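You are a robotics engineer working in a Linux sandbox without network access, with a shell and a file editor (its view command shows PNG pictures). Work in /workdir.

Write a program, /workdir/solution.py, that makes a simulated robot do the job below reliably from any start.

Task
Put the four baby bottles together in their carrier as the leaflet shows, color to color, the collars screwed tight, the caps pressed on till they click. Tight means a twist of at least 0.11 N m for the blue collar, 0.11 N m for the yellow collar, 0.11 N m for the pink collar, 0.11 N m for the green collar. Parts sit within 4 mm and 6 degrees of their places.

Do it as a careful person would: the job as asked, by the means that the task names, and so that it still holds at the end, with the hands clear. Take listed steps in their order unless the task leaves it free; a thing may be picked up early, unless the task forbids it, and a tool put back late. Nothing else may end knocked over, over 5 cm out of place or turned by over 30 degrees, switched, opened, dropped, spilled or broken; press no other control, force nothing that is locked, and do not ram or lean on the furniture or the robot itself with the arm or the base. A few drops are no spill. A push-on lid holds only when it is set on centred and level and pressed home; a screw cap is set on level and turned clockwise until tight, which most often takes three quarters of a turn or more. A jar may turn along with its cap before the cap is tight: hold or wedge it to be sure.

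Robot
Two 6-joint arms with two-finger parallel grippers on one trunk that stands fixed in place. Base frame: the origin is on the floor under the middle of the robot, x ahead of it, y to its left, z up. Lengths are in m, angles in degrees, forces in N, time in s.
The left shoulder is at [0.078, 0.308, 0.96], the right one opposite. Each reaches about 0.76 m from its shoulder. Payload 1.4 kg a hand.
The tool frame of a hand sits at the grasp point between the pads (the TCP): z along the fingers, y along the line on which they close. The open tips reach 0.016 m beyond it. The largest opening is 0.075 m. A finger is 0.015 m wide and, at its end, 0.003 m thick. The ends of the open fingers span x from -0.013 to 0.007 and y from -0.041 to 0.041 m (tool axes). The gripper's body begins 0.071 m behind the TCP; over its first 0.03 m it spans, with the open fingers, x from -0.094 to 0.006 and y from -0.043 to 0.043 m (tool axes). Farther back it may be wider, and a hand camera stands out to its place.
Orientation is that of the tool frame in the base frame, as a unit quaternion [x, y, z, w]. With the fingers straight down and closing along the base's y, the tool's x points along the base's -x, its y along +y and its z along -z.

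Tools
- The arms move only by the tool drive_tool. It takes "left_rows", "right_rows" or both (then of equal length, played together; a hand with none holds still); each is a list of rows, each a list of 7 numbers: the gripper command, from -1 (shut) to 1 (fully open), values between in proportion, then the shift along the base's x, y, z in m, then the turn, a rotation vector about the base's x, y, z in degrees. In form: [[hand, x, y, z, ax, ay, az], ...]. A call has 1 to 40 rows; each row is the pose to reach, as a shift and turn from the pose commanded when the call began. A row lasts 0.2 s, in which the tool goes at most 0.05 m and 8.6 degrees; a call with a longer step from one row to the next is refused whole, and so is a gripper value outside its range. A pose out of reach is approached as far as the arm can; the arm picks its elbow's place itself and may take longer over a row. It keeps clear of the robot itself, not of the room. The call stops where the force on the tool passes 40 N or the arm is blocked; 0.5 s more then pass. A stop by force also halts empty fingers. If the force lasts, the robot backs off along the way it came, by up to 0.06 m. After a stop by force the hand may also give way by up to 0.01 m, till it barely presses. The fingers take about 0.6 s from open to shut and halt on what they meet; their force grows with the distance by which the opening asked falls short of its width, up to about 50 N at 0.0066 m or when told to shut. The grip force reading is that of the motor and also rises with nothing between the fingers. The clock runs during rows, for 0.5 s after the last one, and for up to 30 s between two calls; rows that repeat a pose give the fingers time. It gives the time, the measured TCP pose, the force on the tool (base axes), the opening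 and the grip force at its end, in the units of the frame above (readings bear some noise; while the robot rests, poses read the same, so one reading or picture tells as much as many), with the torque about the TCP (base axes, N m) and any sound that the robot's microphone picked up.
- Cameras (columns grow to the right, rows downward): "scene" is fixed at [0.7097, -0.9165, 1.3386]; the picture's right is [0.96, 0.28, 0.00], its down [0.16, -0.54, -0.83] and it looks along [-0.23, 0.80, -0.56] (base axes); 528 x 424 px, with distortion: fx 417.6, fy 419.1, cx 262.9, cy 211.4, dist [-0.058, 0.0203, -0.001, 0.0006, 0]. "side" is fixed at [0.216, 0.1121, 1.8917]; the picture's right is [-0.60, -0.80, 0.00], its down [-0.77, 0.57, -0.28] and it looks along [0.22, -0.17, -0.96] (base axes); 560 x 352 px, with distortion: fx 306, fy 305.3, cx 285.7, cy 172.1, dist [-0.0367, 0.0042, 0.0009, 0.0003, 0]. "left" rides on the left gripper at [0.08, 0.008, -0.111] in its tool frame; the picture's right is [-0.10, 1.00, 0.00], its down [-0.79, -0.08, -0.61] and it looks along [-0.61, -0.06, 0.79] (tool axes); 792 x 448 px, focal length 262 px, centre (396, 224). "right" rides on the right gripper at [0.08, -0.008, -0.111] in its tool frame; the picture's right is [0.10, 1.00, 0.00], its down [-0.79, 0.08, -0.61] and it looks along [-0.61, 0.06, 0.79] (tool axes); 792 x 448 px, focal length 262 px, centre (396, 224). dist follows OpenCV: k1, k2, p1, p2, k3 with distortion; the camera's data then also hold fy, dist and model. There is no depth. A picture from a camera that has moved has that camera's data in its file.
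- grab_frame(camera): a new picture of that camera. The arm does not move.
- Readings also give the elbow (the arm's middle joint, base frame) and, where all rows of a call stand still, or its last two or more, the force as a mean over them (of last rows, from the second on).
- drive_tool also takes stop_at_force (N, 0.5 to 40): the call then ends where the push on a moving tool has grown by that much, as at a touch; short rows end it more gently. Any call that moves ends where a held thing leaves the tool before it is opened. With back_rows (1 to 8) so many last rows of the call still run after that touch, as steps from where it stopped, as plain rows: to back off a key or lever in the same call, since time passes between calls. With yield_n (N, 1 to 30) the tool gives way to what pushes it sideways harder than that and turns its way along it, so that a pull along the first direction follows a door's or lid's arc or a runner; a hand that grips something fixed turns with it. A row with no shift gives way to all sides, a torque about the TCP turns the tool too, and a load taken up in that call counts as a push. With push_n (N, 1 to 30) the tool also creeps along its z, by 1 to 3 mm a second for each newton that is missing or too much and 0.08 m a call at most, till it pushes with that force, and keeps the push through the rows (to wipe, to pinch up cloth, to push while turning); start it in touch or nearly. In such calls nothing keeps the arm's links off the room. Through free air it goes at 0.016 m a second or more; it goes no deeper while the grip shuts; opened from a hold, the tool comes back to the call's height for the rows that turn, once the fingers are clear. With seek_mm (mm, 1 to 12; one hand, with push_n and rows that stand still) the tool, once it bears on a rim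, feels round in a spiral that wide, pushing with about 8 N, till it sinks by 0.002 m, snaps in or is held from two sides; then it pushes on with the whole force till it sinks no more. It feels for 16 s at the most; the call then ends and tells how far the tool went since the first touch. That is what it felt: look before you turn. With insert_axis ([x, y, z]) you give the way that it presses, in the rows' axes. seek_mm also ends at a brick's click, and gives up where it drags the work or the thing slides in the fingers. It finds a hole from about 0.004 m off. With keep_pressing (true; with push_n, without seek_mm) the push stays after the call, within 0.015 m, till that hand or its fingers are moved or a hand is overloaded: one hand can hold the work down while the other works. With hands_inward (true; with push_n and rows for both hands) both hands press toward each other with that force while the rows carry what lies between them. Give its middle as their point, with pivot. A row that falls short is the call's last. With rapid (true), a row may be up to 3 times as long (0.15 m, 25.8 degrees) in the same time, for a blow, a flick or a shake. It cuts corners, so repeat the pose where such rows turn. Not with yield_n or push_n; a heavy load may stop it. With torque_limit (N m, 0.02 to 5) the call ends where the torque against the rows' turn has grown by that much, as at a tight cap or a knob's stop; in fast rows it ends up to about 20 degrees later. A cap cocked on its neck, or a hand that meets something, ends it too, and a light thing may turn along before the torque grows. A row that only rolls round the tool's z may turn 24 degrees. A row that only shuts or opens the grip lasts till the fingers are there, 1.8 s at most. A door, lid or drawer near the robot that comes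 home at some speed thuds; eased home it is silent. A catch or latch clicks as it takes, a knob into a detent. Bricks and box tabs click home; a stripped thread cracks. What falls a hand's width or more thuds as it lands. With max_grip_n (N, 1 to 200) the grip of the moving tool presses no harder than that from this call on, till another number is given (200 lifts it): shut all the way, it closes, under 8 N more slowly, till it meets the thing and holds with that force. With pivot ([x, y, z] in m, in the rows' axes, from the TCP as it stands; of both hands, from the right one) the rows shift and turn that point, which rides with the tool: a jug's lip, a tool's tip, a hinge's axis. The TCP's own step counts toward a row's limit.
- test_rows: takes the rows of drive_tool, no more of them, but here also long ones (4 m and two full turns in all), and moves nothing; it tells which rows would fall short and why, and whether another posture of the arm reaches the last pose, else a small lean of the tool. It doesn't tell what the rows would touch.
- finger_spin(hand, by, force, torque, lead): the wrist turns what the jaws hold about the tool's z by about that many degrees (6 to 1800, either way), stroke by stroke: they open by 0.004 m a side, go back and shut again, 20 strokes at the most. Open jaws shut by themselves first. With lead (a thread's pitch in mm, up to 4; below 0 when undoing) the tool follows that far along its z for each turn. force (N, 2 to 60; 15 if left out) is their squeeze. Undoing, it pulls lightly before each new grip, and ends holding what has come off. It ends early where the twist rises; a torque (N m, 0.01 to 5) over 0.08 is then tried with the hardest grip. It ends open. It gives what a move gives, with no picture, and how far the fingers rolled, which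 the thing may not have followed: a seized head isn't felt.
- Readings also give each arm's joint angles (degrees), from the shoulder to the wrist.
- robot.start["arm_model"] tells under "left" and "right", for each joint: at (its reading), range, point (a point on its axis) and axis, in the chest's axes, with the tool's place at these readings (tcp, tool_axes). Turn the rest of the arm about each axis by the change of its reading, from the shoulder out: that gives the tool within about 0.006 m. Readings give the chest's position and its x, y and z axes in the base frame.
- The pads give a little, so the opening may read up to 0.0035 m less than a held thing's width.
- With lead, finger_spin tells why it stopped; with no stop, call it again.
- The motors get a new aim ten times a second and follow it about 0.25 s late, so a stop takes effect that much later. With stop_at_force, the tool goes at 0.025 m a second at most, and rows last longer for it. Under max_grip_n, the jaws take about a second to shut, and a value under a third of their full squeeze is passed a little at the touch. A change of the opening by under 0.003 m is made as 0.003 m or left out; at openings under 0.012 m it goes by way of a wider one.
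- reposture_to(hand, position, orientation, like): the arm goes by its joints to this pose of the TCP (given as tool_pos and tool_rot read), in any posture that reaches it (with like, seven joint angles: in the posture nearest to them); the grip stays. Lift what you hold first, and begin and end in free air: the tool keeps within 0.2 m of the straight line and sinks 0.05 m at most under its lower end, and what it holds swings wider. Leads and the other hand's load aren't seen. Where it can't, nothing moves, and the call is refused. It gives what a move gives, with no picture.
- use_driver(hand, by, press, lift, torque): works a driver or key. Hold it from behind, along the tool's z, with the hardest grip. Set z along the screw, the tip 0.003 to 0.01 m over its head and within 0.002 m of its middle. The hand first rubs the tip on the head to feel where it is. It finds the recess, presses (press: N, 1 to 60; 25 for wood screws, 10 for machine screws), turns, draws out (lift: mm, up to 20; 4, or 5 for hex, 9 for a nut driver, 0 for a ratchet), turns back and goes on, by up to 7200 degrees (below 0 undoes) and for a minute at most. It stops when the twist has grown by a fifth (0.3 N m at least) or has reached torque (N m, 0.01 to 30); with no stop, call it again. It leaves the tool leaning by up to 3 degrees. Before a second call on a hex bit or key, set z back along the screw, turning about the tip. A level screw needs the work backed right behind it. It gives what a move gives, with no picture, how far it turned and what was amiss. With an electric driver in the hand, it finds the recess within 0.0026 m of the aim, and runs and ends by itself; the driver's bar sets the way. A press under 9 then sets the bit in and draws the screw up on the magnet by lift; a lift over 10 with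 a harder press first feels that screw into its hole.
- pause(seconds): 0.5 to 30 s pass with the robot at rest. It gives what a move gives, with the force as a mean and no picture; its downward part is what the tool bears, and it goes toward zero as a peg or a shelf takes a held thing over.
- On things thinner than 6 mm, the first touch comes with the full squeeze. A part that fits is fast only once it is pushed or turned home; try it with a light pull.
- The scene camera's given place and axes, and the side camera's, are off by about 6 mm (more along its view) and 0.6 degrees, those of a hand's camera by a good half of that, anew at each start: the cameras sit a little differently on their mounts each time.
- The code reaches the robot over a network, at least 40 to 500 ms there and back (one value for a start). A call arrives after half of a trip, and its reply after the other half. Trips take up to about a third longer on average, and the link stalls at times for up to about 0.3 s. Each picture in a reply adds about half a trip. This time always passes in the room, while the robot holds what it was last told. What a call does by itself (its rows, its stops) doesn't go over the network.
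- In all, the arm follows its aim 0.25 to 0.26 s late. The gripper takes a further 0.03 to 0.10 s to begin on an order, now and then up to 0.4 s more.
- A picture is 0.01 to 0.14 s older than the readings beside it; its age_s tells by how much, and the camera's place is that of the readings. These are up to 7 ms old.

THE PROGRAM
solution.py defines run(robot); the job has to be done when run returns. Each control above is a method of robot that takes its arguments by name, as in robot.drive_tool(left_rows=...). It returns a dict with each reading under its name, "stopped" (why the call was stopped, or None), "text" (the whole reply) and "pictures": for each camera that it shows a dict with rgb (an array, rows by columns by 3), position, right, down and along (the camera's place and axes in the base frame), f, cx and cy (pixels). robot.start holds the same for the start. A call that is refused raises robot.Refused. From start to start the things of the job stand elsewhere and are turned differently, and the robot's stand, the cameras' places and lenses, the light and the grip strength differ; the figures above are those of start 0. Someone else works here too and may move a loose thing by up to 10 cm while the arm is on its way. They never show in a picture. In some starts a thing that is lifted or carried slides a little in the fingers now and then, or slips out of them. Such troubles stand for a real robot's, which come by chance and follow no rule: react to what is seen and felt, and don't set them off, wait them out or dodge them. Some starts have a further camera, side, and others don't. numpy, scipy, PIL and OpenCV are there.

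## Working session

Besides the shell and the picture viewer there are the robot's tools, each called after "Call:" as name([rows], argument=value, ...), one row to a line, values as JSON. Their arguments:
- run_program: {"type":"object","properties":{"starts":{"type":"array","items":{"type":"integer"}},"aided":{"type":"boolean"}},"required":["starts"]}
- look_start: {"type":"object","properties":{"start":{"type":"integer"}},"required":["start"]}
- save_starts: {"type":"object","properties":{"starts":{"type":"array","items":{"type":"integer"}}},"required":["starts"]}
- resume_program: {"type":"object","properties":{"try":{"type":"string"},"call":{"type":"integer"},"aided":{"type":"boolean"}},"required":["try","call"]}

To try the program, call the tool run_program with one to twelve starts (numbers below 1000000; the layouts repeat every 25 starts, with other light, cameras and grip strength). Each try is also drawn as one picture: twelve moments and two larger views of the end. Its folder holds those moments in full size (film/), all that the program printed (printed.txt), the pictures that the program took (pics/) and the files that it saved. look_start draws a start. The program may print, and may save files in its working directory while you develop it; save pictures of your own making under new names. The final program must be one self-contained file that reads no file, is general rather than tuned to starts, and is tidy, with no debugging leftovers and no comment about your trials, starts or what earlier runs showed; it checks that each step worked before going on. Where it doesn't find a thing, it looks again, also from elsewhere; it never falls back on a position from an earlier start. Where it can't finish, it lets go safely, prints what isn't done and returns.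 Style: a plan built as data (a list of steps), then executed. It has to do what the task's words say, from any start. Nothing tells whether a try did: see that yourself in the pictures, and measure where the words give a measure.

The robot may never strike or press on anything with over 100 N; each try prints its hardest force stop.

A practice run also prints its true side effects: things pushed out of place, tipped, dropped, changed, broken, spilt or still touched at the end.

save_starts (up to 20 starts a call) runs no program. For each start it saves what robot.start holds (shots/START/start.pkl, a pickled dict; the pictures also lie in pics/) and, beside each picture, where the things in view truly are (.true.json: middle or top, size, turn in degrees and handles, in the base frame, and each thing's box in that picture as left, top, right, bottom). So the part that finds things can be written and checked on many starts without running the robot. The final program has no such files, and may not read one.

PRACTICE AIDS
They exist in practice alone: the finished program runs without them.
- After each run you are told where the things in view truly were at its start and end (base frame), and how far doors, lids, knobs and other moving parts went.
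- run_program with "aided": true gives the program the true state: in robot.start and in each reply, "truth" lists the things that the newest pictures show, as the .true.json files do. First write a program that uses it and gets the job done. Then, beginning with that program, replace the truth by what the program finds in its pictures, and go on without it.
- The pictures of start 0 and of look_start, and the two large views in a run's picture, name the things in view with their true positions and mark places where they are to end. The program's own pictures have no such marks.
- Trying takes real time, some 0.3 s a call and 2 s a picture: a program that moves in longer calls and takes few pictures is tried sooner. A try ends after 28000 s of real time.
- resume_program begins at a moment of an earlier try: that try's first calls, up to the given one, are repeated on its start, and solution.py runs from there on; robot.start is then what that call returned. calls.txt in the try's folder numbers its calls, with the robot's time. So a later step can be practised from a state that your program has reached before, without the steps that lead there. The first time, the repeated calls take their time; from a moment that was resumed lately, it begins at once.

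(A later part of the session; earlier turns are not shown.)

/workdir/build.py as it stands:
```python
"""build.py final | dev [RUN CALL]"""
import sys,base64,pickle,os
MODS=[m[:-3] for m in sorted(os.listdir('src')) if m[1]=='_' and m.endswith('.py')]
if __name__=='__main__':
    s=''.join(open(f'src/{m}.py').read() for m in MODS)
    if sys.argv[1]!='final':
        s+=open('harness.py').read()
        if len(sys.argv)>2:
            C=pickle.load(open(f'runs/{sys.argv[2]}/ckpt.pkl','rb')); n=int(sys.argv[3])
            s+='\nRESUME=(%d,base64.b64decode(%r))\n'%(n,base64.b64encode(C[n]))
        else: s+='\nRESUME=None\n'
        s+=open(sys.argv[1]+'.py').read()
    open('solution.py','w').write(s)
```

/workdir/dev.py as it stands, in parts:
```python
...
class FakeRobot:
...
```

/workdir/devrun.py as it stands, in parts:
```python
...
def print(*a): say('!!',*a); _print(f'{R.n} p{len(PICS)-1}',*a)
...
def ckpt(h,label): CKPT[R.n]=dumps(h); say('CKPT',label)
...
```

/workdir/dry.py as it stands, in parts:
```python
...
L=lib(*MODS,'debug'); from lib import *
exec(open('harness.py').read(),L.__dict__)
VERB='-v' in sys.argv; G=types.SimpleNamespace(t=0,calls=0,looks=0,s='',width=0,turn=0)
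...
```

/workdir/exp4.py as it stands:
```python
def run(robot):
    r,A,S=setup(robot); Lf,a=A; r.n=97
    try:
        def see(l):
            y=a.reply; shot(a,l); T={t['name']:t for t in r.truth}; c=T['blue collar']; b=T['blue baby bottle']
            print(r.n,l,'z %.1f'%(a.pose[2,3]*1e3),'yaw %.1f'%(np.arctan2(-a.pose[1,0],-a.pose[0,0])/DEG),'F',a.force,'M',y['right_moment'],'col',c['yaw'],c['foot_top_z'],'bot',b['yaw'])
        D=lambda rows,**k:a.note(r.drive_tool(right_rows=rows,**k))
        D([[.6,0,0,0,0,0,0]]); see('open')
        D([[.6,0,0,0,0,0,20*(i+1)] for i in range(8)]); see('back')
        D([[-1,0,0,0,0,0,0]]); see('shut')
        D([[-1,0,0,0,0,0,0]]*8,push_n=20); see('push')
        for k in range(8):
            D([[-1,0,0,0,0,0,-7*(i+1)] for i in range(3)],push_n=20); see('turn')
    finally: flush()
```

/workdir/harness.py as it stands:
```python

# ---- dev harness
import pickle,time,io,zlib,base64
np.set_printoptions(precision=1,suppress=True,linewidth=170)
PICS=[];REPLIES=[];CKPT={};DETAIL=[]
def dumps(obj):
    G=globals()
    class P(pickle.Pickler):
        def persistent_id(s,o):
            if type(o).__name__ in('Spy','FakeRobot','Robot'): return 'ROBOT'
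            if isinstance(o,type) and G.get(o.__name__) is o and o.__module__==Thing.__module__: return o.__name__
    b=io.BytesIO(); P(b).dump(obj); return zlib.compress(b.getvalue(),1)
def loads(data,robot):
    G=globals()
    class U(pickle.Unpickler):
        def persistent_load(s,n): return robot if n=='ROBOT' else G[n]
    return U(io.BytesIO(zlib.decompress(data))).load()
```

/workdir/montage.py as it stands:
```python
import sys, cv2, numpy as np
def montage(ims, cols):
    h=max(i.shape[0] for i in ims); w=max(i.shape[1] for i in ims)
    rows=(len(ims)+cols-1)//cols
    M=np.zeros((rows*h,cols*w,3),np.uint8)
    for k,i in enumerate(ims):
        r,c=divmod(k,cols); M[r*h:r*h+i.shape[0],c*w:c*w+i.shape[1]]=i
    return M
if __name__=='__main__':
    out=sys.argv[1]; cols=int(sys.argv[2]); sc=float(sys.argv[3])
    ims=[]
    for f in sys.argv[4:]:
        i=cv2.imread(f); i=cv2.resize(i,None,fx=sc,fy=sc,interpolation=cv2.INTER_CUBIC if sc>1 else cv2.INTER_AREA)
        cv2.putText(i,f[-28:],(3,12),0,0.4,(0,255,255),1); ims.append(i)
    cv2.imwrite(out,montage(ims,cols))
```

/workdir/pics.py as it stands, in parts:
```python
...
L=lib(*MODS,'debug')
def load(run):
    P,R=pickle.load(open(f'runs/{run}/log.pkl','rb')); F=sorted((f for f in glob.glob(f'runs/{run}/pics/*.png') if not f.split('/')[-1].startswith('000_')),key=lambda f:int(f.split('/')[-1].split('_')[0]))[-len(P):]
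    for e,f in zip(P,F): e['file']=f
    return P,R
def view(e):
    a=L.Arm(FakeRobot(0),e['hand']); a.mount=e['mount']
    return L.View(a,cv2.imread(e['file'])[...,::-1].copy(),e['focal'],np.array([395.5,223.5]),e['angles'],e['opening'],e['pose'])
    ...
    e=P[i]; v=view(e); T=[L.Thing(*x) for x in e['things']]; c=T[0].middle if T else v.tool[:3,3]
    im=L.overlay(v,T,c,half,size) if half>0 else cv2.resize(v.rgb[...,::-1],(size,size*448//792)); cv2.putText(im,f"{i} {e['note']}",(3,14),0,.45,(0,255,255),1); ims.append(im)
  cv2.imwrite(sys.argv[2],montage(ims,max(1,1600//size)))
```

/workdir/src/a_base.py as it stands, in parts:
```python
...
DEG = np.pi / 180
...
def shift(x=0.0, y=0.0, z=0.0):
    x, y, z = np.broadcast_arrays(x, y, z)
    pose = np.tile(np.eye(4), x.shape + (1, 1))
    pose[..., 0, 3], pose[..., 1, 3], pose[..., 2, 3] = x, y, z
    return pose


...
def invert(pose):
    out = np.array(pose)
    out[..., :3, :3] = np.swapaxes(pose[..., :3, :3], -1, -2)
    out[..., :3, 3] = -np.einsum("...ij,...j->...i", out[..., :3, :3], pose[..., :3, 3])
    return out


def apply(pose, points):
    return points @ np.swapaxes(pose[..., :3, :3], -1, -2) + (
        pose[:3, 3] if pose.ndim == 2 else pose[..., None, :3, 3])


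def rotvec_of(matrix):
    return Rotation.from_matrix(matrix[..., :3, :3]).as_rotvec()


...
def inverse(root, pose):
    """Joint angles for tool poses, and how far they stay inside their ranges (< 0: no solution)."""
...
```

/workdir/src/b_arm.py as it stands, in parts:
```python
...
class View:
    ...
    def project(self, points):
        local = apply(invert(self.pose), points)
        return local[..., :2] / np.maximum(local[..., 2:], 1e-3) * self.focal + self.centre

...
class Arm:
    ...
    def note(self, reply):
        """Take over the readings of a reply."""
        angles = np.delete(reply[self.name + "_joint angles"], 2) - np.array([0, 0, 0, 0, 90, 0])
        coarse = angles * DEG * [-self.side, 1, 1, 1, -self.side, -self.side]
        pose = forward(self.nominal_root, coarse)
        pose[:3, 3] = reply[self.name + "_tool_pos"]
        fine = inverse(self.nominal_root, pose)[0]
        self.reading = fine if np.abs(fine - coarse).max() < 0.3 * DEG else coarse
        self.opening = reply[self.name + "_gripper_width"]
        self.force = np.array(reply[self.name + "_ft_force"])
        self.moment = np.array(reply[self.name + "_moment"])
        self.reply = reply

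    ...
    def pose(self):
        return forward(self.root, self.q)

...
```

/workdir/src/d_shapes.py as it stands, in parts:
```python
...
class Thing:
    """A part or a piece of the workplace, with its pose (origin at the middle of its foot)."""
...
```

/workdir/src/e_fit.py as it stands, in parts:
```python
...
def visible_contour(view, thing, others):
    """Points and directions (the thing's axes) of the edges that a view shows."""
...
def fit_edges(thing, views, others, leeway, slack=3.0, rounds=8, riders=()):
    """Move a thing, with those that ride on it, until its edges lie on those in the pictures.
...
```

```bash
cd /workdir; cut -c1-220 runs/023_start102/detail.txt | head -130; ls runs/023_start102 runs/023_start111
```

```text
60 t103 p27 located []
60 t103 p27 CKPT fetch carrier 
60 t103 p27 CKPT put bottle blue
60 t103 p27   take blue bottle left cost0.0 w53 lean0 at[253.3 453.5 807.8] tilt0 lane[ 0.  0. 64.] open69
62 t136 p28    sight blue bottle s0.69 n223 p0.10 d[ 1.3  0.7 -0. ] a0.3 T[-0.4  2.1 -0.2] tilt 0/0
64 t140 p28    slid miss[-0.9 -0.3 -0.2] F[-0.6  0.6  1.9]
65 t143 p28    shut 52.6 f14.6 z829.8
67 t145 p29    hold blue bottle s0.68 n201 p0.87 d[-0.4  0.1 -0.2] a0.6 T[-1.1  0.9 -0.1] tilt 1/0
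67 t145 p29   lay blue bottle at[453.9 102.1 750. ]
69 t151 p30    hold blue bottle s0.62 n200 p0.89 d[ 0.1  0.1 -0.3] a0.1 T[-0.2  0.5  0.5] tilt 1/1
69 t151 p30    sight white carrier s0.62 n539 p0.97 d[ 0.7 -0.9 -0.5] a0.4 T[-0.6  0.2 -0.5] tilt 0/0
71 t154 p31    hold blue bottle s0.61 n200 p0.88 d[-0. -0. -0.] a0.1 T[0.4 0.9 0.1] tilt 1/1
71 t154 p31    sight white carrier s0.58 n514 p0.94 d[1.  0.1 0.2] a0.3 T[ 0.5  0.2 -0.3] tilt 1/0
74 t161 p31    slid miss[ 0.3 -0.5  4.6] F[ 1.8 -0.8  2.9]
77 t165 p32    sight white carrier s0.59 n530 p1.00 d[-0.9 -0.2 -0.4] a0.2 T[-0.4 -0.  -0.7] tilt 1/0
77 t165 p32    sits blue bottle True s0.65 n202 miss[-0.8 -0.3  0.9] a0.6 T[-0.6  0.4 -0.3] tilt 0/0
77 t165 p32 CKPT put bottle yellow
77 t165 p32   take yellow bottle left cost0.0 w53 lean0 at[317.2 258.2 807.9] tilt0 lane[ 0.  0. 64.] open69
79 t168 p33    sight yellow bottle s0.71 n222 p0.10 d[ 0.9 -0.4  0.1] a0.2 T[-0.9  0.8 -0.1] tilt 0/0
81 t172 p33    slid miss[-0.9  0.5 -0.5] F[ 0.  -0.6  1.4]
82 t175 p33    shut 51.8 f15.9 z829.8
84 t177 p34    hold yellow bottle s0.69 n195 p0.86 d[-1.5  0.1  0.3] a0.5 T[-0.8  0.9  0.2] tilt 1/0
84 t177 p34   lay yellow bottle at[379.3  69.1 749.2]
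86 t182 p35    hold yellow bottle s0.72 n197 p0.89 d[-0.3  0.1  0. ] a0.1 T[-1.2  0.4 -0.1] tilt 1/1
86 t182 p35    sight white carrier s0.61 n976 p0.93 d[-0.9  0.2  0.4] a0.4 T[-1.3  0.2 -0.3] tilt 1/0
88 t184 p36    hold yellow bottle s0.74 n197 p0.87 d[-0.  -0.1 -0. ] a0.1 T[-0.7  0.2  0.5] tilt 1/1
88 t184 p36    sight white carrier s0.58 n922 p0.95 d[ 1.1 -0.4  0.3] a0.1 T[-0.2 -0.2  0. ] tilt 1/0
90 t190 p36    slid miss[0.2 0.9 3.7] F[ 2.  -1.1  4. ]
93 t194 p37    sight white carrier s0.60 n1003 p0.96 d[-0.1  1.5 -0.1] a0.1 T[-0.3  1.3 -0.1] tilt 1/0
93 t194 p37    sits yellow bottle True s0.78 n203 miss[-0.1 -0.7 -0. ] a0.5 T[-0.2  1.6 -0.2] tilt 0/0
93 t194 p37 CKPT put bottle pink
93 t194 p37   take pink bottle left cost0.0 w53 lean0 at[398.2 444.9 807.8] tilt0 lane[ 0.  0. 64.] open69
95 t200 p38    sight pink bottle s0.67 n224 p0.09 d[ 0.5  0.3 -0.2] a0.2 T[-1.3  1.1 -0.4] tilt 0/0
97 t204 p38    slid miss[-0.7  0.7 -0.3] F[-0.1 -0.2  0.6]
98 t207 p38    shut 51.8 f13.8 z828.9
100 t209 p39    hold pink bottle s0.67 n198 p0.86 d[-1.   0.2  0. ] a0.5 T[-1.2 -0.3 -0.2] tilt 1/0
100 t209 p39   lay pink bottle at[303.9  38.3 749.8]
102 t216 p40    hold pink bottle s0.70 n197 p0.84 d[-0.   0.1 -0. ] a0.0 T[-0.4  0.4  0.2] tilt 1/0
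102 t216 p40    sight white carrier s0.62 n1012 p0.72 d[ 0.2 -1.  -0.1] a0.1 T[-0.1  0.3 -0.2] tilt 1/0
104 t218 p41    hold pink bottle s0.71 n197 p0.84 d[ 0.1 -0.  -0. ] a0.0 T[-0.4  0.3 -0.2] tilt 0/0
104 t218 p41    sight white carrier s0.59 n878 p0.83 d[-0.2 -0.8 -0.1] a0.0 T[-0.3 -0.5 -0.3] tilt 1/0
107 t226 p41    slid miss[-1.2 -0.   4.2] F[ 1.9 -1.2  5. ]
110 t230 p42    sight white carrier s0.62 n1020 p0.89 d[-0.5  0.9 -0.2] a0.1 T[-0.8  0.4 -0.5] tilt 0/0
110 t230 p42    sits pink bottle True s0.76 n198 miss[ 0.8 -1.4  0.7] a0.4 T[-1.2  0.8  0. ] tilt 0/0
110 t230 p42 CKPT put bottle green
110 t230 p42   take green bottle left cost0.0 w53 lean0 at[295.9 370.5 807.8] tilt0 lane[ 0.  0. 64.] open69
112 t235 p43    sight green bottle s0.71 n226 p0.10 d[1.  0.5 0. ] a0.3 T[-0.1  1.9 -0.1] tilt 0/0
114 t240 p43    slid miss[-1.1  0.  -0.1] F[0.7 0.6 1.9]
115 t242 p43    shut 52.2 f9.4 z831.4
117 t245 p44    hold green bottle s0.68 n199 p0.84 d[-0.7  0.2 -0.3] a0.4 T[-1.2  0.8  0.3] tilt 1/0
117 t245 p44   lay green bottle at[227.9   5.5 749.3]
119 t251 p45    hold green bottle s0.74 n199 p0.79 d[ 0.2 -0.1 -0.2] a0.2 T[-0.6  1.   0.4] tilt 0/0
119 t251 p45    sight white carrier s0.63 n776 p0.68 d[0.5 0.2 0.3] a0.1 T[-0.4  0.6 -0.2] tilt 0/0
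121 t253 p46    hold green bottle s0.71 n199 p0.79 d[-0.1  0.   0. ] a0.1 T[-0.8 -0.5  0. ] tilt 1/0
121 t253 p46    sight white carrier s0.64 n719 p0.57 d[-0.5 -1.2  0.1] a0.0 T[-0.8 -0.7 -0.1] tilt 0/0
124 t261 p46    slid miss[-0.9  0.2  4.2] F[ 0.8 -0.5  4.7]
127 t265 p47    sight white carrier s0.64 n781 p0.55 d[0.2 1.2 0.2] a0.1 T[-0.7  0.6  0. ] tilt 0/0
127 t265 p47    sits green bottle True s0.76 n198 miss[ 0.6 -1.9  0.1] a0.2 T[-1.2 -0.1 -0.2] tilt 0/0
127 t265 p47 CKPT put tube blue
127 t265 p47   take teal tube left cost0.1 w20 lean15 at[230.5 296.9 806. ] tilt0 lane[ 0.  0. 72.] open36
129 t269 p48    sight teal tube s0.59 n148 p0.75 d[0.8 1.  0.2] a0.2 T[-0.7  0.9  0.2] tilt 0/0
130 t271 p48    ## left hand out of reach, approached as far as the arm can: row 2 (row 2: the arm would meet the robot's body; short by 0.015 m and 0.0 degrees)
130 t271 p48 !! put the tube (blue): a move fell short
130 t271 p48 RECOVER
189 t374 p76    sits blue bottle True s0.64 n1199 miss[-0.6 -1.3 -1.1] a0.3 T[-1.3  1.8 -1.3] tilt 0/0
189 t374 p76    sits yellow bottle True s0.68 n1124 miss[-0.1 -1.4 -1. ] a0.2 T[-0.4  1.7 -1.2] tilt 0/0
189 t374 p76    sits pink bottle True s0.67 n1069 miss[ 1.5 -0.3 -0.5] a0.2 T[-0.9  0.1 -0.7] tilt 0/0
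189 t374 p76    sits green bottle True s0.71 n1023 miss[ 1.2 -0.9 -0.5] a0.2 T[-1.3 -0.3 -0.7] tilt 0/0
189 t374 p76 located []
189 t374 p76 CKPT put tube yellow
189 t374 p76   take teal tube left cost0.0 w20 lean7 at[230.4 297.4 806. ] tilt0 lane[ 0.  0. 72.] open36
191 t384 p77    sight teal tube s0.56 n120 p0.22 d[-0.  -0.1  0.4] a0.1 T[-1.7  0.3  0.4] tilt 0/0
192 t386 p77    ## left hand out of reach, approached as far as the arm can: row 4 (row 4: the arm would meet the robot's body; short by 0.011 m and 0.0 degrees)
192 t386 p77 !! put the tube (yellow): a move fell short
192 t386 p77 RECOVER
251 t487 p105    sits blue bottle True s0.57 n1154 miss[-0.9 -0.9 -1.2] a0.1 T[-1.5  1.6 -1.4] tilt 0/0
251 t487 p105    sits yellow bottle True s0.66 n1168 miss[ 0. -1. -1.] a0.1 T[-0.9  1.3 -1.2] tilt 0/0
251 t487 p105    sits pink bottle True s0.71 n1052 miss[ 1.1 -1.2 -0.8] a0.1 T[-1.4  1.  -1. ] tilt 0/0
251 t487 p105    sits green bottle True s0.72 n1033 miss[ 1.  -1.6 -0.7] a0.1 T[-1.9  0.4 -0.8] tilt 0/0
251 t487 p105 located []
251 t487 p105 CKPT put tube pink
251 t487 p105   take teal tube left cost0.0 w20 lean7 at[230.5 297.9 806. ] tilt0 lane[ 0.  0. 72.] open36
253 t498 p106    sight teal tube s0.58 n119 p0.22 d[-0.1  0.   0.4] a0.1 T[-1.6  0.9  0.4] tilt 0/0
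254 t500 p106    ## left hand out of reach, approached as far as the arm can: row 4 (row 4: the arm would meet the robot's body; short by 0.01 m and 0.0 degrees)
254 t500 p106 !! put the tube (pink): a move fell short
254 t500 p106 RECOVER
313 t600 p134    sits blue bottle True s0.65 n1128 miss[-0.6 -0.2 -1. ] a0.5 T[-1.5  1.2 -1.2] tilt 0/0
313 t600 p134    sits yellow bottle True s0.71 n1176 miss[-0.2 -0.8 -1.2] a0.2 T[-0.6  1.5 -1.4] tilt 0/0
313 t600 p134    sits pink bottle True s0.68 n1098 miss[ 1.1 -0.6 -0.5] a0.2 T[-1.2  0.7 -0.7] tilt 0/0
313 t600 p134    sits green bottle True s0.70 n1075 miss[ 0.9 -1.1 -0.5] a0.2 T[-1.7  0.1 -0.7] tilt 0/0
313 t600 p134 located []
313 t600 p134 CKPT put tube green
313 t600 p134   take teal tube left cost0.0 w20 lean0 at[230.5 297.4 806. ] tilt0 lane[ 0.  0. 72.] open36
315 t611 p135    sight teal tube s0.58 n114 p1.01 d[ 0.  -0.3  0.3] a0.1 T[-1.4  0.1  0.3] tilt 0/0
317 t616 p135    slid miss[ 0.9 -0.   3.8] F[-0.3  0.5  1.2]
318 t618 p135    shut 18.4 f10.0 z870.3
320 t620 p136    hold teal tube s0.75 n134 p0.75 d[-3.4  0.   1.5] a1.6 T[-0.3  0.2 -1.7] tilt 1/1
320 t620 p136   lay teal tube at[226.3   7.1 768.4]
320 t620 p136 !! put the tube (green): the teal tube cannot be set down as it is held
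320 t620 p136 RECOVER
320 t620 p136 !! Giving up: there is no room to put down the teal tube
320 t620 p136 !! Not done: put the tube (blue); put the tube (yellow); put the tube (pink); put the tube (green); put the nipple (blue); put the nipple (yellow); put the nipple (pink); put the nipple (green); put the col
runs/023_start102:
calls.txt
ckpt.pkl
detail.txt
film
film.png
log.pkl
pics
printed.txt
solution.py

runs/023_start111:
calls.txt
ckpt.pkl
detail.txt
film
film.png
log.pkl
pics
printed.txt
solution.py
```

```bash
cd /workdir; OMP_NUM_THREADS=1 python pics.py 023_start111 tmp/a.png 0 790 52 81 84 117 114 116
```

```text
(no output)
```

View /workdir/tmp/a.png

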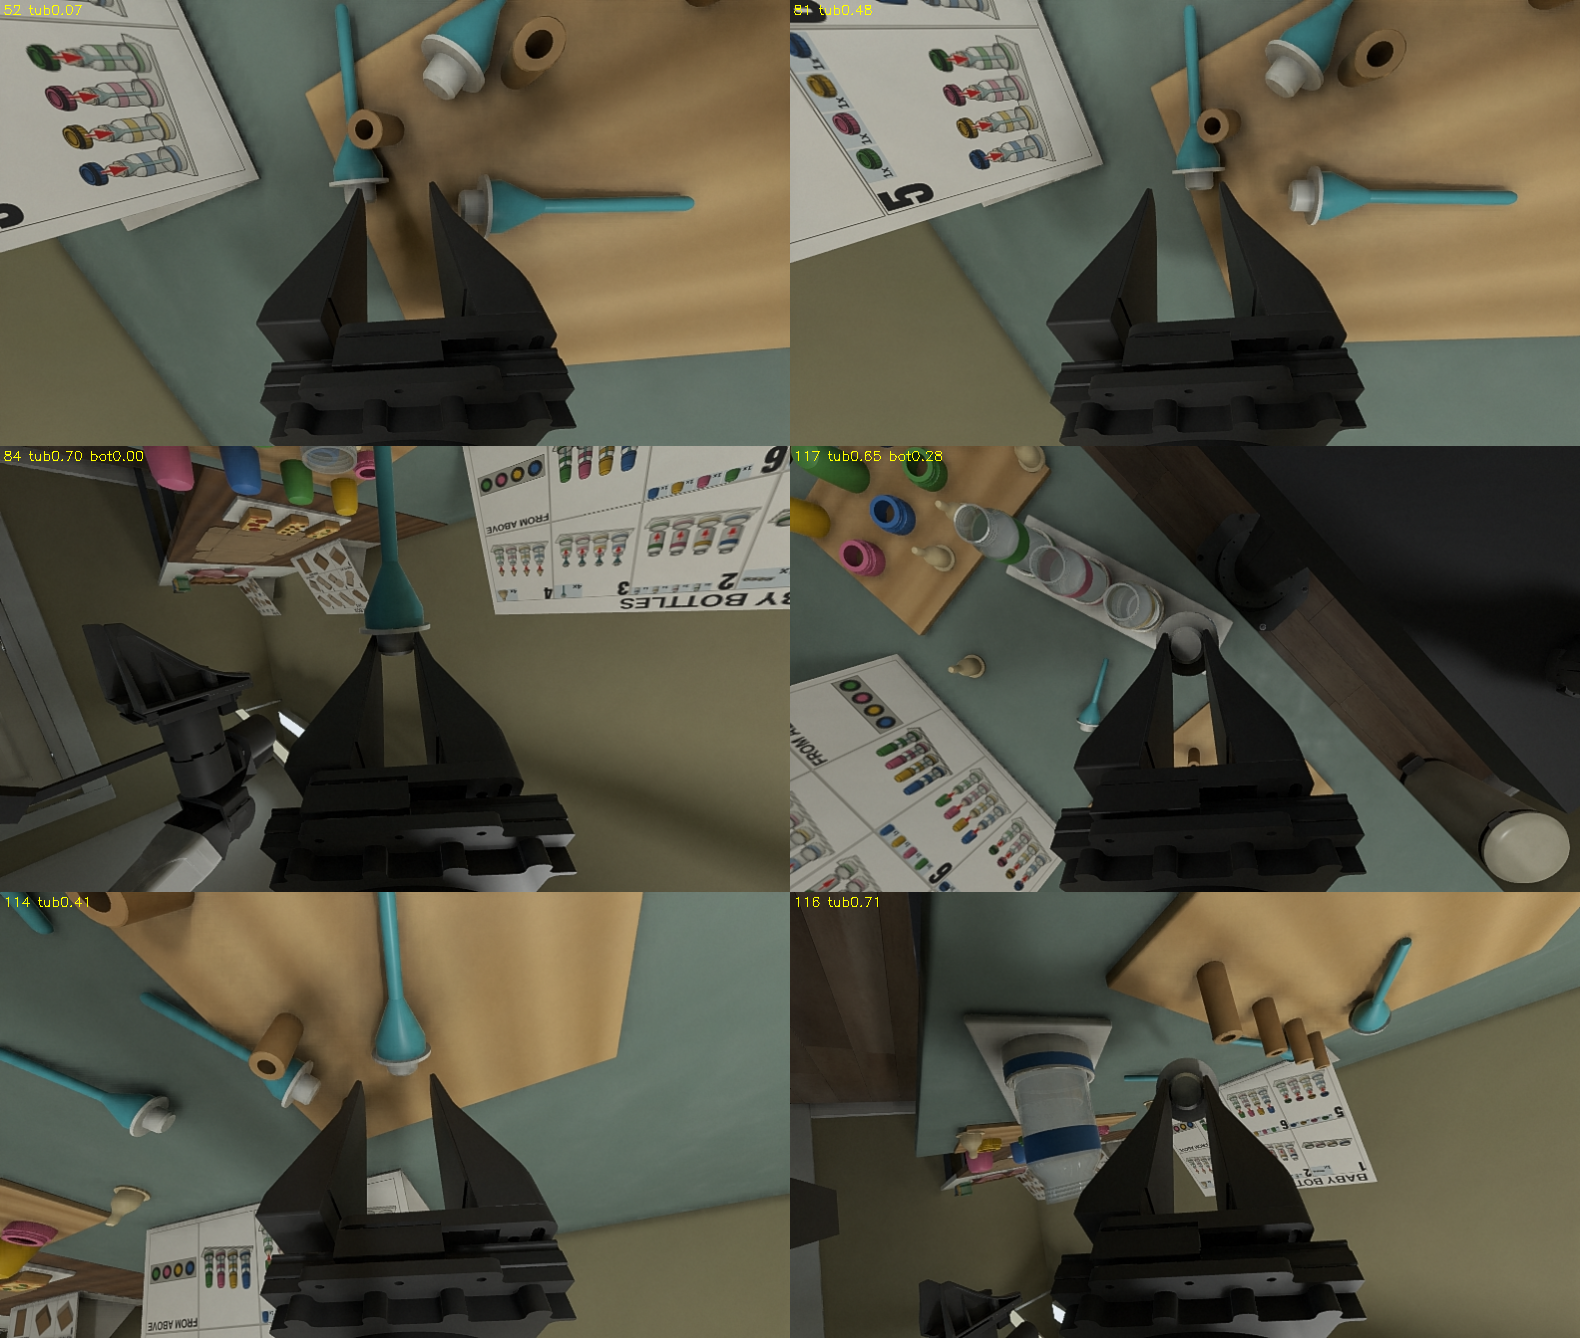

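```bash
cd /workdir; cat > t31.py <<'E'
from pics import *
P,R=load('023_start111')
np.set_printoptions(precision=1,suppress=True,linewidth=170)
for i in (52,81):
    e=P[i]; print(i,e['n'],e['angles']/L.DEG, e['pose'][:3,3]*1e3); print(open(e['file'].replace('.png','.json')).read()[:600])
    for n,name,k,o in R:
        if e['n']-3<=n<=e['n']+1: print(n,name,len(k.get('left_rows',k.get('right_rows',[]))),o['time_s'],o['left_joint angles'],o['left_tool_pos'],o['text'][-200:].replace('\n','|') if 0 else '')
    print([ (t['name'],t['centre'],t.get('tilt'),t.get('turn')) for t in e['truth'] if 'tube' in t['name']])
E
OMP_NUM_THREADS=1 python t31.py; OMP_NUM_THREADS=1 python pics.py 023_start111 tmp/a.png 0.12 520 52 81 82; cat src/debug.py dev.py
```

```text
52 147 [ -3.3  69.9  39.6  53.6  22.3 -70.7] [573.  151.5 937.3]
{"position": [0.5497, 0.1424, 0.9432], "right": [-0.7848, 0.4342, -0.4423], "down": [0.2751, 0.8835, 0.3792], "along": [0.5554, 0.1759, -0.8128], "f": 261.6, "cx": 396.0, "cy": 224.0, "age_s": 0.028}
145 drive_tool 11 285.3 [-31.6, -5.1, 0.0, 107.3, 72.5, 91.4, -18.7] [0.2462, 0.4357, 0.9871] 
146 drive_tool 15 289.1 [3.4, 69.0, 0.0, 38.9, 52.9, 67.3, 70.8] [0.6268, 0.1635, 0.8322] 
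148 drive_tool 3 291.0 [3.3, 69.3, 0.0, 37.6, 54.8, 67.3, 70.9] [0.6246, 0.1647, 0.8337] 
[('vent tube', [0.385, 0.093, 0.756], 77, None), ('vent tube', [0.518, 0.097, 0.757], 77, None), ('vent tube', [0.524, 0.21, 0.761], 82, None), ('vent tube', [0.615, 0.111, 0.758], 79, None)]
81 208 [ -4.6  65.9  45.   50.1  20.  -73.3] [570.8 139.  944.5]
{"position": [0.5479, 0.1294, 0.9512], "right": [-0.7876, 0.4208, -0.4502], "down": [0.2403, 0.8824, 0.4044], "along": [0.5674, 0.2103, -0.7961], "f": 261.6, "cx": 396.0, "cy": 224.0, "age_s": 0.04}
206 drive_tool 10 386.1 [-31.6, -4.7, 0.0, 107.7, 72.1, 90.9, -19.1] [0.2468, 0.4344, 0.9835] 
207 drive_tool 15 400.8 [4.7, 65.0, 0.0, 44.4, 49.9, 69.6, 73.4] [0.6246, 0.1557, 0.8409] 
209 drive_tool 3 403.0 [5.6, 65.2, 0.0, 41.4, 51.5, 74.6, 71.8] [0.6308, 0.1587, 0.8457] 
[('vent tube', [0.385, 0.093, 0.756], 77, None), ('vent tube', [0.518, 0.097, 0.757], 77, None), ('vent tube', [0.524, 0.21, 0.761], 82, None), ('vent tube', [0.615, 0.111, 0.758], 79, None)]

DEBUG={}
def overlay(view,things,c,half,size=320,others=None):
    z=unit(c-view.eye); x=unit(np.cross(z,UP)); R=np.array([x,np.cross(z,x),z]).T; f=size/2/half*np.linalg.norm(c-view.eye)
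    H=np.array([[view.focal,0,view.centre[0]],[0,view.focal,view.centre[1]],[0,0,1]])@view.pose[:3,:3].T@R@np.linalg.inv([[f,0,size/2],[0,f,size/2],[0,0,1]])
    im=cv2.warpPerspective(view.rgb[...,::-1],H,(size,size),flags=cv2.INTER_CUBIC|cv2.WARP_INVERSE_MAP)
    for t in things:
        if t.pose is None: continue
        p=apply(t.pose,visible_contour(view,t,things if others is None else others)[0]); u=(p-view.eye)@R; u=u[:,:2]/u[:,2:]*f+size/2
        for a,b in u.clip(-99,9999): cv2.circle(im,(int(a*4),int(b*4)),3,(0,0,255),-1,cv2.LINE_AA,2)
    return im
"""offline helpers"""
import pickle,glob,types,sys,time,json
import numpy as np
np.set_printoptions(precision=2,suppress=True,linewidth=190)
def lib(*extra):
    m=types.ModuleType('lib'); sys.modules['lib']=m
    for f in extra: exec(compile(open('/workdir/src/'+f+'.py').read(),'/workdir/src/'+f+'.py','exec'),m.__dict__)
    return m
class FakeRobot:
    def __init__(s,k=0): s.start=pickle.load(open(f'/workdir/shots/{k%25}/start.pkl','rb'))
def load_views(L,path,k=0):
    log=pickle.load(open(path,'rb')); r=FakeRobot(k); A=[L.Arm(r,n) for n in('left','right')]; V=[]; last={}
    for e in log:
        a=A[e['hand']=='right']
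        rgb=e['rgb'] if e['rgb'].ndim==3 else L.cv2.imdecode(e['rgb'],1)
        if 'angles' not in e:
            d=e['reading']-last.get(a.name,a.solve(L.tool_pose((0.25,0.42*a.side,0.98),15*a.side))[0]); last[a.name]=e['reading']
            e['angles']=e['reading']+L.gravity_sag(a.root,e['reading'])-L.JOINT_LASH*np.clip(d/.002,-1,1)
        v=L.View(a,rgb,261.6,np.array([395.5,223.5]),e['angles'],e['opening'],a.camera_at(e['angles'])); v.cache['e']=e; V.append(v)
    return A,V
def calibrated(L,run,k,n=28):
    import os
    A,V=load_views(L,f'runs/{run}/log.pkl',k); f=f'runs/{run}/cal.pkl'
    if not os.path.exists(f):
        X=L.calibrate(A,V[:n]); pickle.dump(([(a.offset,a.mount,a.root) for a in A],[v.pose for v in V[:n]],X,dict(L.DEBUG)),open(f,'wb'))
    c,P,X,D=pickle.load(open(f,'rb')); L.DEBUG.update(D)
    for a,o in zip(A,c): a.offset,a.mount,a.root=o
    for i,v in enumerate(V): v.pose=P[i] if i<n else v.arm.camera_at(v.angles)
    return A,V,X
def crop(v,c,half,zoom=4):
    import cv2
    u=v.project(np.array([c]))[0]; r=int(half*v.focal/((c-v.eye)@v.pose[:3,2]))
    o=u-r; M=np.array([[zoom,0,-o[0]*zoom],[0,zoom,-o[1]*zoom]])
    return M,2*r*zoom

DEV=['011_start16','011_start21']+[f'012_start{k}' for k in range(100,112)]
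def layout(p): return int(p.split('start')[1])%25
def true_things(L,k):
    from truth import truth
    out=[]
    for t in truth(k):
        n=t['name']; kind=[x for x in('carrier','tube','nipple','collar','cap','bottle') if x in n][0]
        col=n.split()[0] if n.split()[0] in('blue','yellow','pink','green') else {'carrier':'white','tube':'teal','nipple':'beige'}[kind]
        th=L.Thing(kind,col); th.pose=L.shift(*t['centre'])@L.turn(2,t['yaw']*L.DEG)@L.shift(*-th.shape.middle)
        if kind=='carrier': th.pose[2,3]=.74
        th.t=t; out.append(th)
    return out
def near_views(L,V,th,n=8):
    s=[]
    for v in V:
        P=L.apply(th.pose,th.shape.surface(.015)[0]); s.append(L.in_sight(v,P).mean()**2/np.linalg.norm(v.eye-th.middle))
    return [V[i] for i in np.argsort(s)[::-1][:n] if s[i]>0]
def top(L,V,T,z,lo,hi,s,step=10,grid=True):
    import cv2
    a,b=np.meshgrid(np.arange(lo[0],hi[0],1/s),np.arange(lo[1],hi[1],1/s)); P=L.apply(T,np.stack([a,b,0*a+z],-1).reshape(-1,3)/1000); acc=0;W=1e-9
    for v in V:
        u=v.project(P).reshape(a.shape+(2,)); m=L.sample(1-L.own_hand_mask(v,4),u)*(u>2).all(-1)*(u<[789,445]).all(-1); d=np.linalg.norm(P-v.eye,axis=1)
        w=np.float32(m*(((v.eye[2]-P[:,2])/d)**2/d**4).reshape(a.shape))[...,None]; acc=acc+w*L.sample(v.rgb,u); W=W+w
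    im=(acc/W)[...,::-1].astype(np.uint8).copy(); o=im.copy()
    if not grid: return im
    for x in range(-800,900,step):
        cv2.line(o,(int((x-lo[0])*s),0),(int((x-lo[0])*s),9999),(0,255,255),1); cv2.line(o,(0,int((x-lo[1])*s)),(9999,int((x-lo[1])*s)),(0,255,255),1)
    im=cv2.addWeighted(im,.85,o,.15,0)
    for x in range(-800,900,step*2):
        cv2.putText(im,str(x),(int((x-lo[0])*s),10),0,.35,(0,0,255),1); cv2.putText(im,str(x),(0,int((x-lo[1])*s)),0,.35,(0,0,255),1)
    return im
def things(L,p): return [L.Thing(*x) for x in pickle.load(open(f'runs/{p}/things.pkl','rb'))]
```

View /workdir/tmp/a.png

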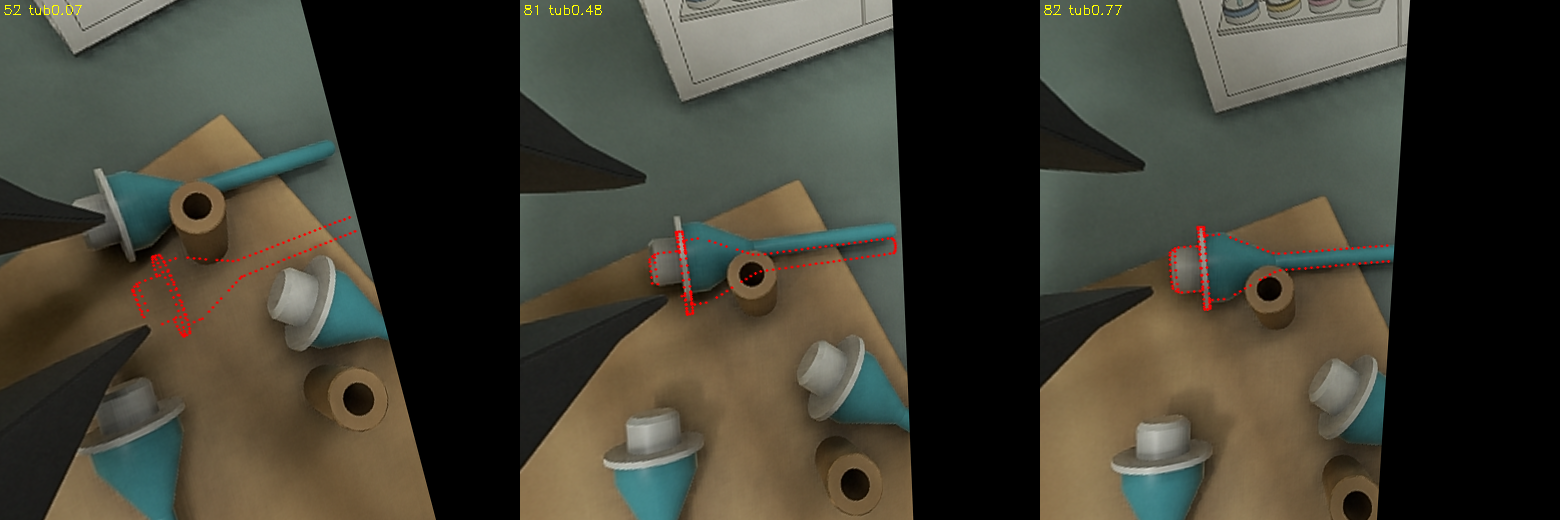

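```bash
cd /workdir; cat > full.py <<'E'
"""full.py RUN OUT idx...: whole pictures with all things overlaid"""
from pics import *
P,R=load(sys.argv[1]); ims=[]
for i in map(int,sys.argv[3:]):
    e=P[i]; v=view(e); T=[L.Thing(*x) for x in e['all']]; im=v.rgb[...,::-1].copy()
    for t in T:
        p=L.apply(t.pose,L.visible_contour(v,t,T)[0])
        for a,b in v.project(p).clip(-99,9999): cv2.circle(im,(int(a*4),int(b*4)),2,(0,0,255),-1,cv2.LINE_AA,2)
    cv2.putText(im,f"{i} {e['note']}",(3,14),0,.45,(0,255,255),1); ims.append(im)
cv2.imwrite(sys.argv[2],montage(ims,2))
E
OMP_NUM_THREADS=1 python full.py 023_start111 tmp/a.png 52 81 82 85
```

```text
(no output)
```

View /workdir/tmp/a.png

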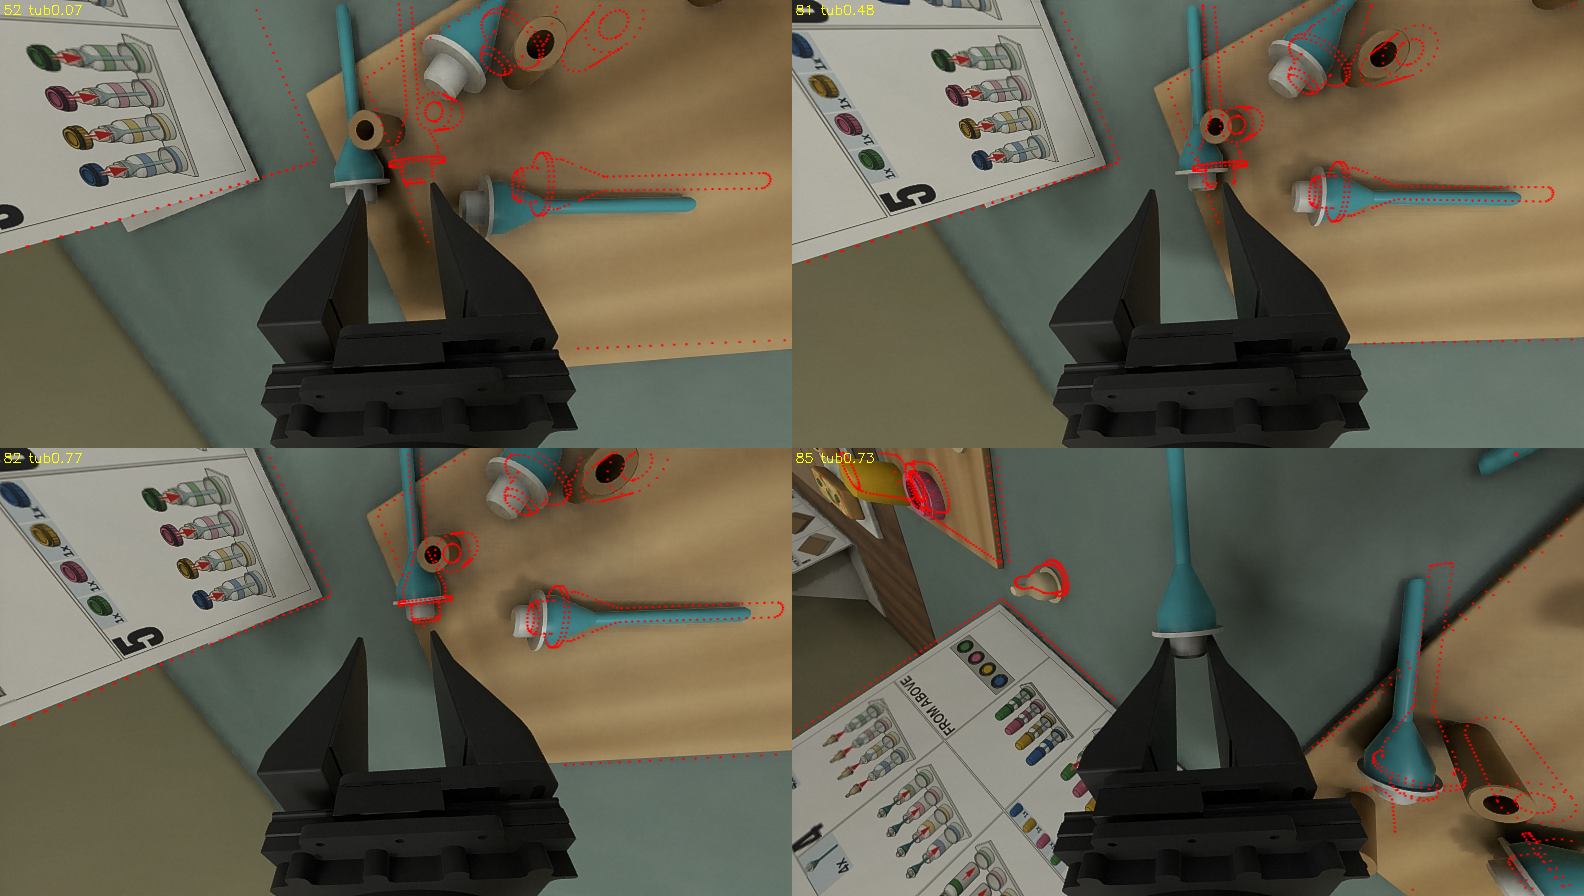

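```bash
cd /workdir; cat > t32.py <<'E'
from pics import *
from lib import *
from scipy.optimize import least_squares
run='023_start111'
P,R=load(run)
np.set_printoptions(precision=2,suppress=True,linewidth=170)
exec(open('harness.py').read(),L.__dict__)
C=pickle.load(open(f'runs/{run}/ckpt.pkl','rb')); r=FakeRobot(111); H=L.loads(C[60],r)
for a in H.arms: print(a.name,a.offset/DEG)
RR={n:(k,o) for n,name,k,o in R}
def campose(e):
    v=view(e); T=[Thing(*x) for x in e['all']]; T=[t for t in T if t.kind!='leaflet' and np.linalg.norm(t.middle-v.eye)<.45]
    best=None; rng=np.random.default_rng(0)
    for k in range(25):
        m=rng.normal(0,1,3)*[.015,.015,.004]*(k>0)
        M=[replace(t,pose=shift(*m)@t.pose) for t in T]
        f=fit_edges(M[0],[v],[],[.02]*3+[3*DEG]*3,8,12,M[1:])
        if best is None or f.support>best.support: best=f
        if best.support>.45: break
    mo=best.pose@invert(T[0].pose); return invert(mo)@v.pose,best.support
for i in map(int,sys.argv[1:]):
    e=P[i]; a=H.arms[e['hand']=='right']; c,s=campose(e)
    q=inverse(a.root,c@invert(a.mount))[0]; k,o=RR[max(n for n in RR if n<e['n'])]
    print(i,e['hand'],f's{s:.2f}','q',e['angles']/DEG,'dq',(q-e['angles']-a.offset)/DEG,'dcam',(c-e['pose'])[:3,3]*1e3,rotvec_of(c@invert(e['pose']))/DEG,'F',o[e['hand']+'_ft_force'],o[e['hand']+'_moment'])
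E
OMP_NUM_THREADS=1 python t32.py 32 37 42 52 81 82 83 85 114 115
```

```text
left [ 0.4 -1.  -0.6  6.5  1.1 -1.6]
right [ 0.1 -0.7 -0.7  2.8  0.5 -1.2]
32 left s0.67 q [ -4.9  13.4 110.   52.7  -0.8   4. ] dq [-0.   0.4 -1.   1.1 -0.3 -0.2] dcam [ 1.3 -0.4  3. ] [0.3 0.5 0.1] F [-2.4, 1.3, 1.5] [-0.03, 0.05, -0.05]
37 left s0.58 q [-10.6  54.   45.8  53.   -1.4  -0.7] dq [-0.1 -2.5  4.7 -2.6 -0.4 -0.1] dcam [-5.1  0.2 -1.4] [ 0.2 -0.4  0.1] F [-8.9, 1.5, -1.8] [-0.01, -0.04, -0.03]
42 left s0.58 q [ -0.2  18.3 103.2  31.8  -1.5   0.5] dq [-0.1  0.1 -0.7  1.  -0.2 -0. ] dcam [ 0.1 -0.2  2.8] [0.1 0.4 0. ] F [-0.9, -0.9, 1.3] [0.0, -0.03, -0.05]
52 left s0.14 q [ -3.3  69.9  39.6  53.6  22.3 -70.7] dq [  1.3 -10.   20.4 -10.9   0.6  -0.5] dcam [-22.7  11.7  -2.6] [-0.7 -0.3  1.7] F [-6.9, 1.3, -2.2] [0.04, -0.09, -0.04]
81 left s0.42 q [ -4.6  65.9  45.   50.1  20.  -73.3] dq [-0.2 -4.1  9.1 -4.2 -0.7 -0.6] dcam [-11.7  -0.8  -6. ] [0.5 1.  0.6] F [-9.5, 0.3, -0.2] [0.07, -0.08, 0.02]
82 left s0.32 q [ -5.5  66.   41.9  51.7  15.2 -71.7] dq [-0.3 -7.8 14.4 -8.1 -0.9 -1.3] dcam [-15.4  -1.4   1.3] [ 0.4 -1.2  1.1] F [-12.0, 1.0, -1.1] [-0.07, -0.02, 0.01]
83 left s0.40 q [ -5.8  66.9  40.3  52.   14.7 -73.1] dq [-0.3 -5.5 11.5 -5.5 -1.  -0.7] dcam [-13.1  -1.   -5.3] [0.8 0.6 0.7] F [-3.4, 0.1, -1.3] [-0.02, -0.02, 0.0]
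85 left s0.54 q [-22.1  69.6  43.5  47.7  29.9 -47.5] dq [-0.2 -1.5  3.5 -0.2  0.3 -0.6] dcam [-6.8  0.4  0.5] [0.4 2.2 0.2] F [-5.8, 3.2, -1.0] [-0.02, -0.03, -0.03]
114 left s0.44 q [-14.1  64.9  42.9  59.7   0.7  10. ] dq [ -2.2  -9.9  24.2 -14.   -0.2  -1.7] dcam [-35.8  -9.9 -21.9] [ 0.1  0.3 -0.2] F [-10.7, 3.1, -0.2] [-0.02, -0.02, -0.07]
115 left s0.50 q [-38.6  -6.7 158.3 -23.2  -6.6   8.8] dq [-3.6  4.3  1.8 -5.1 -1.5 -2.2] dcam [-10.7  -9.4 -15.3] [ 0.1  0.7 -0.5] F [4.1, -2.1, -0.2] [0.08, 0.09, 0.03]
```

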